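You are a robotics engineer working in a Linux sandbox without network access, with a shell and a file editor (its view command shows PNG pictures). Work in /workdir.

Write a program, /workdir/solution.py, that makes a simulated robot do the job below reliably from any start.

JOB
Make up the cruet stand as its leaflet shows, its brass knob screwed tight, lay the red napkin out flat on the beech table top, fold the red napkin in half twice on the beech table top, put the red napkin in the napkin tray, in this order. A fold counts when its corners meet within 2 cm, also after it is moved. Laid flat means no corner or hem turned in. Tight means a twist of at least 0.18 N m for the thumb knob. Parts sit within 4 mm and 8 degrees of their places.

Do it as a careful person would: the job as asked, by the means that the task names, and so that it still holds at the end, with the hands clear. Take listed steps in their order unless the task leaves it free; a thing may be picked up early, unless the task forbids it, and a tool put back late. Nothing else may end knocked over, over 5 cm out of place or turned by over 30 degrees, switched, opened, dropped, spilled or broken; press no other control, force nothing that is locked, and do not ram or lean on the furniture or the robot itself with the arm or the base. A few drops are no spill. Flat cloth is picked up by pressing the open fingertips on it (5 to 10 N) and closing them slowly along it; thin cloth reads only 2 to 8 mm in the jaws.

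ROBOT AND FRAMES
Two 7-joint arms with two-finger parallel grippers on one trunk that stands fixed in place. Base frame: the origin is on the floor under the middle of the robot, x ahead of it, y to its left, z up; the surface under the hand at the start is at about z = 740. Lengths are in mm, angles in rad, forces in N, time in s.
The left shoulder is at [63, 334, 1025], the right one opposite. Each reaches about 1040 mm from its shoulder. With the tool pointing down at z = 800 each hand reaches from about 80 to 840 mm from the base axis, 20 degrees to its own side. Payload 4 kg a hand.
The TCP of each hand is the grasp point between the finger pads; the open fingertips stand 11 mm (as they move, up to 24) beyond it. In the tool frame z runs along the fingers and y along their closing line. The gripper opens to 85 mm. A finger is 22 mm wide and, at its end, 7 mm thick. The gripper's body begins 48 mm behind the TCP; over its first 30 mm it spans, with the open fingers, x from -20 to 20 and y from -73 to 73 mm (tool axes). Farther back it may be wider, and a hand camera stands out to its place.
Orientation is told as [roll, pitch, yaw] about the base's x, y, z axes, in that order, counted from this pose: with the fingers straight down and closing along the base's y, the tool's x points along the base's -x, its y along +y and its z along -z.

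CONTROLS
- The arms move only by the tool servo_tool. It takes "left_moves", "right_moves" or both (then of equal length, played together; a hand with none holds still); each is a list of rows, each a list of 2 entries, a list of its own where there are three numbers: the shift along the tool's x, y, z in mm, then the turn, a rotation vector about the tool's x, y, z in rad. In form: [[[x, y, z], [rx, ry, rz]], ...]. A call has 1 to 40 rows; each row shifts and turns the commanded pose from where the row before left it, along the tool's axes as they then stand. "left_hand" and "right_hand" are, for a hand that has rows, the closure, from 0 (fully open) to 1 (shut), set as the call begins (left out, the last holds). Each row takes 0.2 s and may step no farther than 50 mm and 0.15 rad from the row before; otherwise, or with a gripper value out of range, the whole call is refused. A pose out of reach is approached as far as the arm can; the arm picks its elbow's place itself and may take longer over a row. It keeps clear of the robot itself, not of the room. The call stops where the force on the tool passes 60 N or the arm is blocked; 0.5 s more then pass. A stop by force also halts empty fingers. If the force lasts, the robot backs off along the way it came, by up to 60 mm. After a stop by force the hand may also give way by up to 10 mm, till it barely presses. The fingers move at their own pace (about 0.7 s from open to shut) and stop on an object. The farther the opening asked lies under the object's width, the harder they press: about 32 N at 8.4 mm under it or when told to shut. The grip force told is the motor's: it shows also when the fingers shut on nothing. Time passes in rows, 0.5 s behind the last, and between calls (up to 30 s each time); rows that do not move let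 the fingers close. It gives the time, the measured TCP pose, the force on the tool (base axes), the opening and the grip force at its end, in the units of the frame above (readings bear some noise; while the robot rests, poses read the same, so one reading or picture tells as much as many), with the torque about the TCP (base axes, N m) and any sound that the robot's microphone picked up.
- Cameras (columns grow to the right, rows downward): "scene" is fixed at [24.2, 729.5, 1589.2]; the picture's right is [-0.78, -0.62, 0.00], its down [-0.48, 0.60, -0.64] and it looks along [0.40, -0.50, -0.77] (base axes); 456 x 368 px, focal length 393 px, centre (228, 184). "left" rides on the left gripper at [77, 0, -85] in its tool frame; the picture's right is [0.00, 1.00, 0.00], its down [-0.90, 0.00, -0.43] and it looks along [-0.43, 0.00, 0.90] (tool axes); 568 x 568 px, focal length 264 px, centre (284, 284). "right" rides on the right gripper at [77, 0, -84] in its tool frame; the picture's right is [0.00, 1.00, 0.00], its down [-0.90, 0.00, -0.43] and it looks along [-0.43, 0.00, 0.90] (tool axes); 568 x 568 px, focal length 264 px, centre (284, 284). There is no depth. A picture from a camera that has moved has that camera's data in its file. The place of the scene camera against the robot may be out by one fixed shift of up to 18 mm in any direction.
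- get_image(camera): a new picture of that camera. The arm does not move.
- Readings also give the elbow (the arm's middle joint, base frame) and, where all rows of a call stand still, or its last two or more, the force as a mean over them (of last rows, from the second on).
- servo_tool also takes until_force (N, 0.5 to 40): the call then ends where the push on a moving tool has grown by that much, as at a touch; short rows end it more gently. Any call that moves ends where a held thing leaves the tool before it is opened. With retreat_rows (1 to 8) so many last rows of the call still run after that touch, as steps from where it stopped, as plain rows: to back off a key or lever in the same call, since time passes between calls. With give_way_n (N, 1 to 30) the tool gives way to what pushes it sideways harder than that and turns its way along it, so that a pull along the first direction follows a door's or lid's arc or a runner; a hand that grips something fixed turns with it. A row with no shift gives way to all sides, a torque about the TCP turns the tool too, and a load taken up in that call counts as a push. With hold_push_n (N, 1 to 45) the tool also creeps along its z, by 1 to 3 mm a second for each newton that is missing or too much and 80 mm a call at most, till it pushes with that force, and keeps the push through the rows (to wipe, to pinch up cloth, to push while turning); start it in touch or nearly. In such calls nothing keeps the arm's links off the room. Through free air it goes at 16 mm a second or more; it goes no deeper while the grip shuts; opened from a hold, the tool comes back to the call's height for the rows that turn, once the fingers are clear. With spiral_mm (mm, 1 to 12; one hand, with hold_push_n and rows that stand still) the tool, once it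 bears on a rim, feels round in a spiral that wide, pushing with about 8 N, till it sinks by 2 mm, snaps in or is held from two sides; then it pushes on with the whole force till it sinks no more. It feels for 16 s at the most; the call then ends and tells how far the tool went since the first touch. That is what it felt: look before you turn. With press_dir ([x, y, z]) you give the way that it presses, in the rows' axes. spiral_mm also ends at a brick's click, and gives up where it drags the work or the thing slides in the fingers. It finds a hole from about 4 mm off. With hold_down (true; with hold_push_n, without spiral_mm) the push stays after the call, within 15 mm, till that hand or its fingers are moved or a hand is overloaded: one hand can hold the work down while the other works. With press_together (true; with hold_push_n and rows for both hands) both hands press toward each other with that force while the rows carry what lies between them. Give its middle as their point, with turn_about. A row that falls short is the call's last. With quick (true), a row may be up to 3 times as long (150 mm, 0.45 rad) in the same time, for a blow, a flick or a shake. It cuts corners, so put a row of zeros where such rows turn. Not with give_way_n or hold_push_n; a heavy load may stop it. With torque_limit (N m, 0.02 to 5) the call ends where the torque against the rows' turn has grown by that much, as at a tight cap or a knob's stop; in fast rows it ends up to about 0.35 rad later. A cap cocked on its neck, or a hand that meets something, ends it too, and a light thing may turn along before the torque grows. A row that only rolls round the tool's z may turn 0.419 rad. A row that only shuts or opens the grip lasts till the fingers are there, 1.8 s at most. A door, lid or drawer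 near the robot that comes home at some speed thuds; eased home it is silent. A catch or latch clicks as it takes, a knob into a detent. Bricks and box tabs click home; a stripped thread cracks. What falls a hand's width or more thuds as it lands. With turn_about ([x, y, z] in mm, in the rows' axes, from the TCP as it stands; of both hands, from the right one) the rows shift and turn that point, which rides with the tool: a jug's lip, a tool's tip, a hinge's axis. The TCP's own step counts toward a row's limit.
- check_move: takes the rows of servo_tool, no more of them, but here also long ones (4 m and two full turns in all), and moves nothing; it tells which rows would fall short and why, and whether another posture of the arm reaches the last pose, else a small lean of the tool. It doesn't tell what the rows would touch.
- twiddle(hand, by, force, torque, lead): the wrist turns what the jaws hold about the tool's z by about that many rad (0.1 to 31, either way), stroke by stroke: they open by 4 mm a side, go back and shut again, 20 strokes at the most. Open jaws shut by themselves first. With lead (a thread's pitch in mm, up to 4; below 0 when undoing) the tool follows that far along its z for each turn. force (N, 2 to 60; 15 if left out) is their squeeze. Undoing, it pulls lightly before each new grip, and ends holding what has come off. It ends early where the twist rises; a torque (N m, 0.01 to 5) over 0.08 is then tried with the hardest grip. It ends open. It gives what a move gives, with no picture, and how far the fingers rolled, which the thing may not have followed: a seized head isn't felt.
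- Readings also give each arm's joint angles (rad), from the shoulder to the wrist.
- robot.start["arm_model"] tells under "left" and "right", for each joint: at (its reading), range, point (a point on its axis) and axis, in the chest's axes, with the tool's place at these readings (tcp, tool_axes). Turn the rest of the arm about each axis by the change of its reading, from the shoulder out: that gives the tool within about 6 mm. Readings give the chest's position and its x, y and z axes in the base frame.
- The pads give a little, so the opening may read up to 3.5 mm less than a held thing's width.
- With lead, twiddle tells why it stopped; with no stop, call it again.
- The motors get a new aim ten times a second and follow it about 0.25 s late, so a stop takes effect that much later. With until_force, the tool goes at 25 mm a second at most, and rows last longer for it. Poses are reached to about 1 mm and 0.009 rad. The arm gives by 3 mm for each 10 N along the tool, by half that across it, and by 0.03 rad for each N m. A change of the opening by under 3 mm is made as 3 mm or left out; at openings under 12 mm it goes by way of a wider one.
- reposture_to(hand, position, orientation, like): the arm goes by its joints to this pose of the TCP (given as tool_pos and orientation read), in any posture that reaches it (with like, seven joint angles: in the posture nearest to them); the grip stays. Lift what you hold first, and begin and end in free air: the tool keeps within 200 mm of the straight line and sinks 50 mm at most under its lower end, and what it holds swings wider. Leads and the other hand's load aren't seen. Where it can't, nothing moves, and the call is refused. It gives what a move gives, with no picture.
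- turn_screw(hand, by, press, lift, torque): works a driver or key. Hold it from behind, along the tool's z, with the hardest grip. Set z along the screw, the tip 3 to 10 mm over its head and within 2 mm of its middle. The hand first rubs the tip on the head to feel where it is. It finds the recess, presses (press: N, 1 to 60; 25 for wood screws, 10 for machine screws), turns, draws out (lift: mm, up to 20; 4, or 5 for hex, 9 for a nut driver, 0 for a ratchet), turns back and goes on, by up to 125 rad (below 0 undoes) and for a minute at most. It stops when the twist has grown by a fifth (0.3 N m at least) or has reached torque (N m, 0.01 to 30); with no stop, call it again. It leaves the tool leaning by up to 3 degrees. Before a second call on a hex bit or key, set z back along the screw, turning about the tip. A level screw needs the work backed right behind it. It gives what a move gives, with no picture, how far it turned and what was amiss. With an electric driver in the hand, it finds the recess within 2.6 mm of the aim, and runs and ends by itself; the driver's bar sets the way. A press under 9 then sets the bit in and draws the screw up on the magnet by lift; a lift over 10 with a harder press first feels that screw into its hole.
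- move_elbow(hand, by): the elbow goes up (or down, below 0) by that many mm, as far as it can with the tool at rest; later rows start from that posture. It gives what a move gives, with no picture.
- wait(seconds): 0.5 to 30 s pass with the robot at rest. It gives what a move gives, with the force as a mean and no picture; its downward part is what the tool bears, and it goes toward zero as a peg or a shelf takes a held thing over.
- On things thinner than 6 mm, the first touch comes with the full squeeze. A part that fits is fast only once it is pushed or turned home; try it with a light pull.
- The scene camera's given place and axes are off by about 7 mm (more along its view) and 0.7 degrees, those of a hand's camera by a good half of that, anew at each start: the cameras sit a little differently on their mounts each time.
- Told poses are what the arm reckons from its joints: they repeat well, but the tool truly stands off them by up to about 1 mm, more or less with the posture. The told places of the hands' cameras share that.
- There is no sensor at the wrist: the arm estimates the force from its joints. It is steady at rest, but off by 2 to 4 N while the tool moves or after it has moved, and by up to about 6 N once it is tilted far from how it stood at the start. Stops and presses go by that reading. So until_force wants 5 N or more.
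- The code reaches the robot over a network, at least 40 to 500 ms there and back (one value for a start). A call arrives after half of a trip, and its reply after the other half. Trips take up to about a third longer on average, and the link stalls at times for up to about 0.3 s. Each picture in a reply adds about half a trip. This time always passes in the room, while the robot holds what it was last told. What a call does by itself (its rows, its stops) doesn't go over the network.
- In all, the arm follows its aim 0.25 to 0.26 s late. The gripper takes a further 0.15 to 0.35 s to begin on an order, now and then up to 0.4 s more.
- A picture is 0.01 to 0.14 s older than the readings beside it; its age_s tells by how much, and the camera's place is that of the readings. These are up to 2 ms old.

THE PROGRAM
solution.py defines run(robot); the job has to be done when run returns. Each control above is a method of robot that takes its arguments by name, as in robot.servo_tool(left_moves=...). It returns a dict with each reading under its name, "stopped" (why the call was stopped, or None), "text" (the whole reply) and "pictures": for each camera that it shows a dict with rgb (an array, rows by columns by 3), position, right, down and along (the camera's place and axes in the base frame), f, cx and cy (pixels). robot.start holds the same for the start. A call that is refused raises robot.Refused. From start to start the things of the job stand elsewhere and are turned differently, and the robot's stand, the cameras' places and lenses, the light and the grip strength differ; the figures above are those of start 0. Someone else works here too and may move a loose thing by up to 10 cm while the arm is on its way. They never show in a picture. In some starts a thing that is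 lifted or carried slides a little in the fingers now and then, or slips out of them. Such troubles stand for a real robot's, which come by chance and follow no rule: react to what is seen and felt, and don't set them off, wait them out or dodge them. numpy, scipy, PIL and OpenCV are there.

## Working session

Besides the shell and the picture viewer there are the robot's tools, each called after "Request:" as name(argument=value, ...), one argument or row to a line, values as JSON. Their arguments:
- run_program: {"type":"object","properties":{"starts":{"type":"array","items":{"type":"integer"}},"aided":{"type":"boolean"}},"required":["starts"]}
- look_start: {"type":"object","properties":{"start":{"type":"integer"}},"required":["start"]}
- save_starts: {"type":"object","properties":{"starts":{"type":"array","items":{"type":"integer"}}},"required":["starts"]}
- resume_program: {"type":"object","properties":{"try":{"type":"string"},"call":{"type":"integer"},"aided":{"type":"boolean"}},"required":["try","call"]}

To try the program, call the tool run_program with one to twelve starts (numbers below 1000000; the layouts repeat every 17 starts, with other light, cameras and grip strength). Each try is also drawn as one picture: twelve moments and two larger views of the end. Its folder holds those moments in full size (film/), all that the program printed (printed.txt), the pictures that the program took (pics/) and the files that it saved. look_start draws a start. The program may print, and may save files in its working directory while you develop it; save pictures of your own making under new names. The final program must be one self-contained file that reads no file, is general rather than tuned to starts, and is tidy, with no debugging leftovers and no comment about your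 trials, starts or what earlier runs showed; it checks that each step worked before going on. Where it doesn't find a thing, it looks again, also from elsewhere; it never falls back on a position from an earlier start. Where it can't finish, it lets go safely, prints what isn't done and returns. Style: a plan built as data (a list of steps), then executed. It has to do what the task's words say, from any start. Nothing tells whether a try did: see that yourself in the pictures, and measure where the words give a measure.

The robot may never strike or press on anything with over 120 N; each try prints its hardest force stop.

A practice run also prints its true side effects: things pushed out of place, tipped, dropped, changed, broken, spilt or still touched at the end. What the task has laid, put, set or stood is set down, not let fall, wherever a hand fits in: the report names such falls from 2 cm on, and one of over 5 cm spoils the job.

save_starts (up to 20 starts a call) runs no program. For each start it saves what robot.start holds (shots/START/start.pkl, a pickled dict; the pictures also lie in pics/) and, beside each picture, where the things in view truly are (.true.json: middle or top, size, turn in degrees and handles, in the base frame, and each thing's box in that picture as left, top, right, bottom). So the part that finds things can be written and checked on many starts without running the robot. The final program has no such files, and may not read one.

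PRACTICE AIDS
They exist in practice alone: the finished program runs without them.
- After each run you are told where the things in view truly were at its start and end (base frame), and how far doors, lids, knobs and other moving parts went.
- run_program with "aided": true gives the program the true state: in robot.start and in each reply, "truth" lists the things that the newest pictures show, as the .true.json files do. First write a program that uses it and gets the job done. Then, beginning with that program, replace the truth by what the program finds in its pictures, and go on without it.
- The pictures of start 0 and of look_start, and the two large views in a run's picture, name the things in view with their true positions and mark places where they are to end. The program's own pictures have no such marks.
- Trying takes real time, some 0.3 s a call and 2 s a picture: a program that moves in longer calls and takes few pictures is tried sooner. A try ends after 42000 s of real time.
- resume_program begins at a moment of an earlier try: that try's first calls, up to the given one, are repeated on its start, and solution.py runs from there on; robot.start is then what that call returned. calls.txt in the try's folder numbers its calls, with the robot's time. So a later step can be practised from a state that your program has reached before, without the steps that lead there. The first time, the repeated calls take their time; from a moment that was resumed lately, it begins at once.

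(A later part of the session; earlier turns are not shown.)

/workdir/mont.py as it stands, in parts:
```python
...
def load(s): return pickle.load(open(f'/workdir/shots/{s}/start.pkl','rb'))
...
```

```bash
cd /workdir; cat gl.sh; ls runs | tail -30; diff exp/old_hands4.txt src/g_hands.py
```

```text
#!/bin/bash
# gl.sh RUNPREFIX [pattern]: the marked lines of the logs
for d in /workdir/runs/$1*; do echo "## $(basename $d)"; grep -h "${2:-^>>\|^!!}" $d/log.txt | sed 's/, /,/g' | cut -c1-${3:-190}; done
124_start50
125_start4
126_start4
127_start4
128_start4
129_start4
130_start4
131_start4
132_start4
133_start4
134_start4
135_start4
136_start38
136_start44
136_start50
136_start52
136_start54
136_start56
136_start57
136_start58
136_start59
136_start63
136_start64
136_start65
137_start4
138_start4
139_start4
140_start4
141_start4
142_start4
60c60
<         return [hand for hand in hands if self.body.width(hand) < 0.8]
---
>         return [hand for hand in hands if self.body.width(hand) < 0.2]
117c117
<     def squeeze(self, hands):
---
>     def squeeze(self, hands, **options):
121,123c121,123
<             light = [hand for hand in hands if body.now[hand + "_grip_force"] < 16]
<             for opening in (5, 0) if light else ():
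<                 body.play({hand: [body.aim[hand]] for hand in light}, dict.fromkeys(light, opening))
---
>             light = {h: body.width(h) + 2.5 for h in hands if body.now[h + "_grip_force"] < 16 and not self.empty([h])}
>             for openings in (light, dict.fromkeys(light, 0)) if light else ():
>                 body.play({hand: [body.aim[hand]] for hand in light}, openings, **options)
130,132c130,132
<         for force in (6.5, 8, 10):
<             self.bear([(poses, opening), (poses, 0)], force)
<             self.squeeze(poses)
---
>         for force in (8, 9, 10):
>             self.bear([(poses, opening), (dict(poses), opening - 10), (dict(poses), opening - 26), (poses, 0)], force)
>             self.squeeze(poses, hold_push_n=force)
143c143
<         """Land two pinched corners moving inward, so that their tips trail out; then press and open outward."""
---
>         """Land two pinched corners moving inward, so that their tips trail out, and let go."""
146a147,150
>         self.unpinch(line, 14)
> 
>     def unpinch(self, line, slack=0):
>         """Press two pinched corners on the table, take up the slack and open outward, which draws their ridges flat."""
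150c154
<                    for out, opening in ((0, 0), (12, 0), (14, 18), (14, 36), (14, 52))], 6)
---
>                    for out, opening in dict.fromkeys(((0, 0), (slack, 0), (slack, 18), (slack, 36), (slack, 52)))], 6)
164,166c168,171
<         poses, _ = stance({h: at(p, self.tips(h)[2] + 4) for h, p in edges.items()}, outward, axes, -bite, 22 - bite)
<         for _ in range(2):
<             body.move({h: (body.aim[h][0] + p - body.pose(h)[0], r) for h, (p, r) in poses.items()})
---
>         poses, _ = stance({h: at(p, self.tips(h)[2] + 4.5) for h, p in edges.items()}, outward, axes, -bite, 22 - bite)
>         for _ in range(5):
>             if max(abs(p - body.pose(h)[0])[2] for h, (p, _) in poses.items()) > 0.7:
>                 body.move({h: (body.aim[h][0] + p - body.pose(h)[0], r) for h, (p, r) in poses.items()})
190a196,205
> 
>     def pat(self, hand, points, axes):
>         """Press shut fingertips on the cloth at some points."""
>         self.place.travel(hand, at(points[0], CLEAR), axes, opening=0)
>         for point in points:
>             self.body.move({hand: self.reaching(hand, point + 38 * UP, axes)})
>             pose = self.reaching(hand, point + 11 * UP, axes)
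>             self.body.move({hand: pose}, 14)
>             self.bear([({hand: pose}, 0)], 6)
>             self.rise([hand], 40)
```

```bash
cd /workdir; for r in 130 131 132 133 134 136 142; do ./gl.sh $r '>> strip call\|>> packet call\|>> stowed call\|taut2[0-9][0-9].*XX' 170; done | grep -v '^##.*XX' | cut -c1-170; cat f2.py; python3 - <<'E'
import json,glob
f=sorted(glob.glob('/workdir/runs/142*/pics/*.true.json'))
print(len(f))
if f:
    for t in json.load(open(f[-1])) if isinstance(json.load(open(f[-1])),list) else json.load(open(f[-1])).get('things',[]):
        if 'napkin' in t.get('name','') : print(t)
E
```

```text
## 130_start4
>> strip call 51 t 972.9 open 0.48 area 0.44 03 [566,220,741] [-3,2,0] 12 [530,-94,741] [-4,7,1]
## 131_start4
>> strip call 57 t 975.2 open 0.51 area 0.463 03 [565,220,741] [-1,-4,1] 12 [526,-98,744] [-1,7,1]
>> packet call 104 t 1031.0 open 0.27 area 0.25 [[543,132,741],[425,2,764],[545,121,752],[542,130,742]]
>> stowed call 147 t 1092.2 open 0.24 area 0.215 [[494,-200,746],[386,-322,797],[494,-210,758],[492,-209,747]]
## 132_start4
>> packet call 49 t 1033.9 open 0.28 area 0.251 order 0312 [549,130,741] [[0,-3,1],[7,-5,12],[7,4,15]] SPREAD 17 9
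## 133_start4
>> packet call 48 t 1032.0 open 0.27 area 0.239 order 0321 [564,122,741] [[-1,-3,1],[15,7,7],[0,0,20]] SPREAD 21 18
## 134_start4
>> packet call 47 t 1032.2 open 0.27 area 0.236 order 0231 [557,131,741] [[13,-2,0],[-1,-2,1],[0,0,13]] SPREAD 18 14
## 136_start38
## 136_start44
## 136_start50
## 136_start52
>> strip call 546 t 1370.7 open 0.49 area 0.46 01 [527,242,751] [3,2,1] 23 [550,-69,741] [-3,1,1]
>> packet call 594 t 1449.3 open 0.26 area 0.237 order 1203 [553,158,748] [[-22,12,1],[10,-2,2],[-34,-27,5]] SPREAD 50 50
>> strip call 1137 t 2553.7 open 0.49 area 0.463 10 [547,223,741] [-4,7,5] 23 [557,-91,741] [-1,4,2]
>> packet call 1188 t 2649.2 open 0.27 area 0.238 order 1032 [566,158,741] [[10,2,6],[-9,2,15],[-11,4,17]] SPREAD 23 21
>> stowed call 1225 t 2704.2 open 0.25 area 0.233 order 1032 [585,-193,746] [[12,-5,8],[-9,-15,15],[-9,-15,16]] SPREAD 24 23
## 136_start54
## 136_start56
## 136_start57
## 136_start58
>> strip call 1182 t 2707.8 open 0.5 area 0.466 01 [535,221,742] [-13,7,2] 32 [553,-85,741] [-1,-3,0]
>> packet call 1230 t 2780.4 open 0.27 area 0.234 order 0123 [565,183,743] [[-31,10,0],[-6,-14,8],[-7,-1,16]] SPREAD 35 34
## 136_start59
## 136_start63
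>> strip call 542 t 1324.1 open 0.5 area 0.454 30 [533,200,742] [31,11,1] 12 [515,-101,745] [8,5,1]
## 136_start64
## 136_start65
>> strip call 661 t 1408.8 open 0.5 area 0.473 03 [571,242,741] [-15,-40,1] 21 [563,-25,741] [-22,-48,3]
## 142_start4
>> strip call 64 t 995.6 open 0.5 area 0.462 30 [568,284,741] [14,-13,2] 12 [537,-45,742] [5,18,1]
>> packet call 112 t 1056.4 open 0.26 area 0.236 order 3021 [561,148,741] [[12,-12,1],[9,-16,5],[10,-24,15]] SPREAD 30 26
>> packet call 126 t 1074.4 open 0.26 area 0.235 order 3021 [561,148,741] [[12,-12,1],[9,-16,5],[10,-24,15]] SPREAD 30 26
>> stowed call 161 t 1112.8 open 0.24 area 0.206 order 0321 [497,-205,746] [[-9,3,0],[-2,-13,5],[-10,-16,14]] SPREAD 23 19
>> stowed call 173 t 1126.4 open 0.24 area 0.206 order 0321 [497,-204,747] [[-10,2,0],[-3,-14,4],[-9,-17,12]] SPREAD 22 19
import re,sys,glob,pickle,numpy as np
def recs(d):
    out={}
    with open(d+'/data.pkl','rb') as f:
        while True:
            try: r=pickle.load(f)
            except EOFError: break
            n=[t for t in (r['truth'] or []) if t['name']=='red napkin' and 'own_corners' in t]
            if n: out[r['n']]=np.array(n[0]['own_corners'])
    return out
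I=lambda v:','.join(str(int(round(x))) for x in v)
if __name__=='__main__':
  for d in sorted(glob.glob(f'runs/{sys.argv[1]}*')):
    L=open(d+'/log.txt').read().split('\n'); R=None; order=None
    for l in L:
        m=re.match(r'>> +(\w+) +(?:call |#)(\d+)',l)
        if not m: continue
        tag,n=m[1],int(m[2])
        if tag=='strip':
            R=R or recs(d); k=re.findall(r' (\d)(\d) \[',l)
            order=[int(k[0][0]),int(k[0][1]),int(k[1][1]),int(k[1][0])] if len(k)==2 else None
            if order: print('##',d[5:])
        if tag=='look': order=None
        if order and tag in('strip','scooped','pulled','down','opened','packet','stowed'):
            C=R[max(i for i in R if i<=n)][order]; t=re.findall(r'\(\[(.*?)\], ([\d.]+)\)',l)
            tip=np.array(eval(t[0][0])) if t else None
            print(f'{tag:8s} A',I(C[0]),' B-A',I(C[1]-C[0]),' C-A',I(C[2]-C[0]),' D-A',I(C[3]-C[0]),' C-D',I(C[2]-C[3]),*([' D-tip',I(C[3]-tip),'w',t[0][1],t[1][1]] if t else []))
0
```

```bash
cd /workdir; cat src/b_vision.py | sed -n 1,110p; cat dv.py; cat src/z_dev.py
```

```text
# ---------------------------------------------------------------- cameras

TABLE, TABLE_LENGTH = 740.0, 970.0
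ENDLESS = 9.0

# Bounds on log brightness, log red/green and log green/blue, each counted from the beech top's.
TINTS = {
    "beech": ((-0.9, 0.6), (-0.07, 0.075), (-0.10, 0.11)),
    "blue": ((-1.0, 0.3), (-0.50, -0.25), (-0.65, -0.37)),
    "grey": ((-0.9, 0.1), (-0.23, -0.07), (-0.37, -0.15)),
    "white": ((-0.7, ENDLESS), (-0.22, -0.02), (-0.33, -0.09)),
    "steel": ((-0.7, ENDLESS), (-0.24, -0.04), (-0.36, -0.12)),
    "black": ((-ENDLESS, -0.5), (-0.35, 0.075), (-0.50, 0.12)),
    "yellow": ((-1.7, ENDLESS), (-0.04, 0.40), (0.25, ENDLESS)),
    "green": ((-2.0, 0.2), (-ENDLESS, -0.12), (-0.08, 0.45)),
    "brown": ((-1.4, -0.2), (0.06, 0.30), (-0.08, 0.32)),
    "tray": ((-1.5, -0.05), (0.055, 0.26), (-0.06, 0.30)),
    "red": ((-ENDLESS, ENDLESS), (0.36, ENDLESS), (-0.50, -0.02)),
    "hole": ((-ENDLESS, -1.15), (-ENDLESS, ENDLESS), (-ENDLESS, ENDLESS)),
}
TINT_SOFTNESS = np.array([0.2, 0.03, 0.06])

# Edges of one open fingertip in the tool frame, each with its brighter side on the right.
FINGER_EDGES = (((11, 44.1, -26), (11, 44.1, 3)), ((11, 49.4, -6), (11, 49.4, -24)),
                ((7, 42.5, 9.2), (-7, 42.5, 9.2)), ((-10.5, 42.5, 1), (-10.5, 42.5, -16)))
MOUNT_SPREAD = np.array([4.0, 4.0, 7.0, 0.007, 0.007, 0.007])


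def pick(image, pixels, outside=0.0):
    """Values of an image at (column, row) positions."""
    return ndimage.map_coordinates(image, [pixels[..., 1], pixels[..., 0]], order=1, cval=outside)


def mesh(xs, ys, z):
    return np.stack(np.broadcast_arrays(np.asarray(xs, float)[:, None], np.asarray(ys, float)[None], float(z)), -1)


def ring(count):
    angles = np.arange(count) * 2 * np.pi / count
    return np.stack([np.cos(angles), np.sin(angles), 0 * angles], 1)


def hand_boxes(opening):
    """The gripper as boxes (lowest corner, highest corner) in the tool frame."""
    gap, tip = opening / 2, tip_reach(opening)
    finger = [((-11, gap, tip - 8), (11, gap + 7.5, tip)), ((-11, gap, tip - 30), (11, gap + 12, tip - 8)),
              ((-14, gap, tip - 48), (14, gap + 22, tip - 30))]
    mirrored = [((low[0], -high[1], low[2]), (high[0], -low[1], high[2])) for low, high in finger]
    wide = 62 + 0.13 * opening
    rest = [((-20, -wide + 14, -48), (20, -gap, tip - 48)), ((-20, gap, -48), (20, wide - 14, tip - 48)),
            ((-20, -wide, -78), (20, wide, -48)), ((-44, -wide, -110), (44, wide, -78)),
            ((-48, -48, -300), (48, 48, -110)), ((40, -26, -125), (100, 26, -70))]
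    return np.array(finger + mirrored + rest, float)


def clearance(position, axes, opening, cloud):
    """The least distance between the gripper in this pose and a cloud of points."""
    boxes, local = hand_boxes(opening), (cloud - position) @ axes
    gaps = np.maximum(np.maximum(boxes[:, :1] - local, local - boxes[:, 1:]), 0)
    return float(np.linalg.norm(gaps, axis=2).min())


def droop(axes, opening):
    """How far the gripper's lowest corner hangs under the TCP."""
    return float(-(hand_boxes(opening) * axes[2]).min(1).sum(1).min())


class Eye:
    """What has been learnt about a hand camera: how it sits on its mount and how it renders beech."""

    def __init__(self):
        self.mount = np.zeros(6)
        self.beech = None


class View:
    """One picture from a hand camera."""

    def __init__(self, picture, eye, tool, opening):
        self.eye, self.tool, self.opening = eye, tool, opening
        self.focal, self.middle = picture["f"], np.array([picture["cx"], picture["cy"]]) - 0.5
        axes = np.array([picture["right"], picture["down"], picture["along"]], float).T
        self.told = np.array(picture["position"], float), Rotation.from_matrix(axes).as_matrix()
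        rgb = np.asarray(picture["rgb"], np.float32)
        self.light = np.log(rgb.mean(2) + 10)
        logs = np.log(cv2.GaussianBlur(rgb, (0, 0), 0.6) + 6)
        self.logs = np.dstack([logs.mean(2), logs[..., 0] - logs[..., 1], logs[..., 1] - logs[..., 2]])
        self.channels = np.array([self.light, 1.5 * self.logs[..., 1], self.logs[..., 2]])
        self.cache = {}

    def camera(self, mount=None):
        mount = self.eye.mount if mount is None else mount
        return self.told[0] + self.told[1] @ mount[:3], self.told[1] @ turn(mount[3:])

    def project(self, points, mount=None):
        position, axes = self.camera(mount)
        local = (points - position) @ axes
        return local[..., :2] / np.maximum(local[..., 2:], 1.0) * self.focal + self.middle

    def from_tool(self, points):
        return self.tool[0] + np.asarray(points, float) @ self.tool[1].T

    def clear(self):
        """1 where the picture is not taken up by the gripper."""
        if "clear" not in self.cache:
            mask = self.cache["clear"] = np.ones(self.light.shape, np.float32)
            for low, high in hand_boxes(self.opening)[:-2]:
                corners = np.array(list(itertools.product(*zip(low - 1.5, high + 1.5))))
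"""offline: exec the sources, load the hand views of a run"""
import glob,pickle,cv2,numpy as np,re
exec(''.join(open(f).read() for f in sorted(glob.glob('/workdir/src/[a-y]_*.py'))))
def records(run):
    with open(glob.glob(f'/workdir/runs/{run}*/data.pkl')[0] if '_' not in run else f'/workdir/runs/{run}/data.pkl','rb') as f:
        while True:
            try: yield pickle.load(f)
            except EOFError: return
def eyes(s):
    E={}
    st=pickle.load(open(f'/workdir/shots/{s}/start.pkl','rb'))
    for h in HANDS:
        E[h]=Eye(); ax=Rotation.from_euler('xyz',st[h+'_orientation']).as_matrix()@TOOL_DOWN
        calibrate(E[h],[View(st['pictures'][h],E[h],(np.array(st[h+'_tool_pos']),ax),85)])
    return E
def view(r,E):
    p=dict(r['pic']); p['rgb']=cv2.imdecode(p['png'],1); h=r['cam']; n=r['now']
    v=View(p,E[h],(np.array(n[h+'_tool_pos']),Rotation.from_euler('xyz',n[h+'_orientation']).as_matrix()@TOOL_DOWN),n[h+'_grip_width']); v.rgb=p['rgb']; v.n=r['n']; v.cam=h
    t=[t for t in r['truth'] or [] if t['name']=='red napkin']; v.C=np.array(t[0]['own_corners']) if t else None; v.open=t[0].get('lies_open') if t else None
    return v
def views(run,s=0):
    E=eyes(s); return [view(r,E) for r in records(run) if r['cam']!='scene']
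def top(v,pts):
    px=v.project(pts).astype(np.float32); return cv2.remap(v.rgb,px[...,0],px[...,1],cv2.INTER_LINEAR)
def up(im): return np.ascontiguousarray(im[::-1,::-1])
def state(s,run='087'):
    st=pickle.load(open(f'/workdir/runs/{run}_start{s}/state.pkl','rb')); E={}
    for h,(m,b) in st['eyes'].items(): E[h]=Eye(); E[h].mount,E[h].beech=m,b
    return E,st
def rsurvey(s):
    E,st=state(s); return [view(r,E) for r in records(f'087_start{s}') if r['tag']=='rsurvey'],st
def selfcal(run,h='left'):
    E={k:Eye() for k in HANDS}; R=[r for r in records(run) if r['cam']==h]
    vs=[view(r,E) for r in R[:7]]; calibrate(E[h],vs[:4]); stand=find_stand(vs[:4]); stand=find_stand(vs[6:7])
    refine_mount(E[h],stand,vs[:4],[v for v in vs if fit_stand([v],stand)[1]>60])
    return {r['n']:view(r,E) for r in R}
def svs(run):
    d=glob.glob(f'/workdir/runs/{run}*')[0]; st=pickle.load(open(d+'/state.pkl','rb')); E={}
    for h,(m,b) in st['eyes'].items(): E[h]=Eye(); E[h].mount,E[h].beech=m,b
    out=[]
    for r in records(d.split('/')[-1]):
        if r['cam']!='scene': v=view(r,E); v.tag=r['tag']; out.append(v)
    return out,st
def rect(v,c,half=130,n=400,z=743,marks=()):
    g=(np.arange(n)-(n-1)/2)*half*2/n; im=top(v,mesh(c[0]-g,c[1]-g,z)).copy()
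    for k in marks: cv2.circle(im,(int(n/2+(c[1]-k[1])*n/2/half),int(n/2+(c[0]-k[0])*n/2/half)),2,(0,255,255),-1)
    cv2.putText(im,f'{v.n}{v.cam[0]}',(3,14),0,.5,(255,255,0),1); return im
def sheet(ims,cols,name='/workdir/v/a.png'):
    ims=list(ims)+[np.zeros_like(ims[0])]*(-len(ims)%cols)
    cv2.imwrite(name,np.vstack([np.hstack(ims[i:i+cols]) for i in range(0,len(ims),cols)])[:,:,::-1])

# ---- development aids
import time as _time, json as _json, pickle as _pickle, os as _os
_call=Body.call
_n=[0]
def log(*a):
    with open('log.txt','a') as f: _print(*a,file=f)
import builtins as _b
_print=_b.print
def _logged(self,control,**a):
    t=_time.time(); r=_call(self,control,**a); _n[0]+=1
    hs=[h for h in HANDS if h+'_moves' in a or a.get('hand')==h]
    if control=='get_image':
        if SAVE_PICS:
            c=dict(r['pictures'][a['camera']]); c['png']=cv2.imencode('.png',c.pop('rgb'))[1]
            with open('data.pkl','ab') as f: _pickle.dump(dict(n=_n[0],cam=a['camera'],pic=c,truth=r.get('truth'),tag=TAG[0],now={k:v for k,v in self.now.items() if k.startswith(('left_','right_'))}),f)
        n=[t for t in (r.get('truth') or []) if t['name']=='red napkin']
        if DEV_LOG: log(f'#{_n[0]}   pic',a['camera'],*([n[0].get('own_corners'),n[0].get('lies_open')] if n else []))
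        return r
    extra={k:str(v)[:150] for k,v in r.items() if not k.startswith(('left_','right_','chest','left joints','right joints','stopped')) and k not in('text','truth','pictures','time_s')}
    if DEV_LOG and 'time_s' in r: log(f"#{_n[0]} {r['time_s']} {control[:5]}",*[f"{h[0].upper()}{len(a.get(h+'_moves',[]))} {np.round(r[h+'_tool_pos'],1).tolist()} {np.round(r[h+'_orientation'],2).tolist()} q{np.round(r[h+'_joint angles'][3:],1).tolist()} F{np.round(r[h+'_wrist_force']).astype(int).tolist()} w{r[h+'_grip_width']} g{r[h+'_grip_force']}" for h in hs],(r['stopped'] or '')[:75],f'[{_time.time()-t:.0f}s]',extra or '')
    return r
DEV_LOG=True
SAVE_PICS=True
TAG=['']
Body.call=_logged
_init=Body.__init__
def _init2(self,robot):
    if 'arm_model' not in robot.start:
        robot.start['arm_model']=_pickle.load(open('/workdir/shots/0/start.pkl','rb'))['arm_model']
    if 'left_tool_pos' not in robot.start: robot.start.update(robot.wait(seconds=0.5))
    _init(self,robot)
Body.__init__=_init2
def thing(b,name):
    for t in b.now.get('truth') or []:
        if t['name']==name and 'centre' in t: return t
def pic(b,c): return b.call('get_image',camera=c)['pictures'][c]
def DEV(*a): pass
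```

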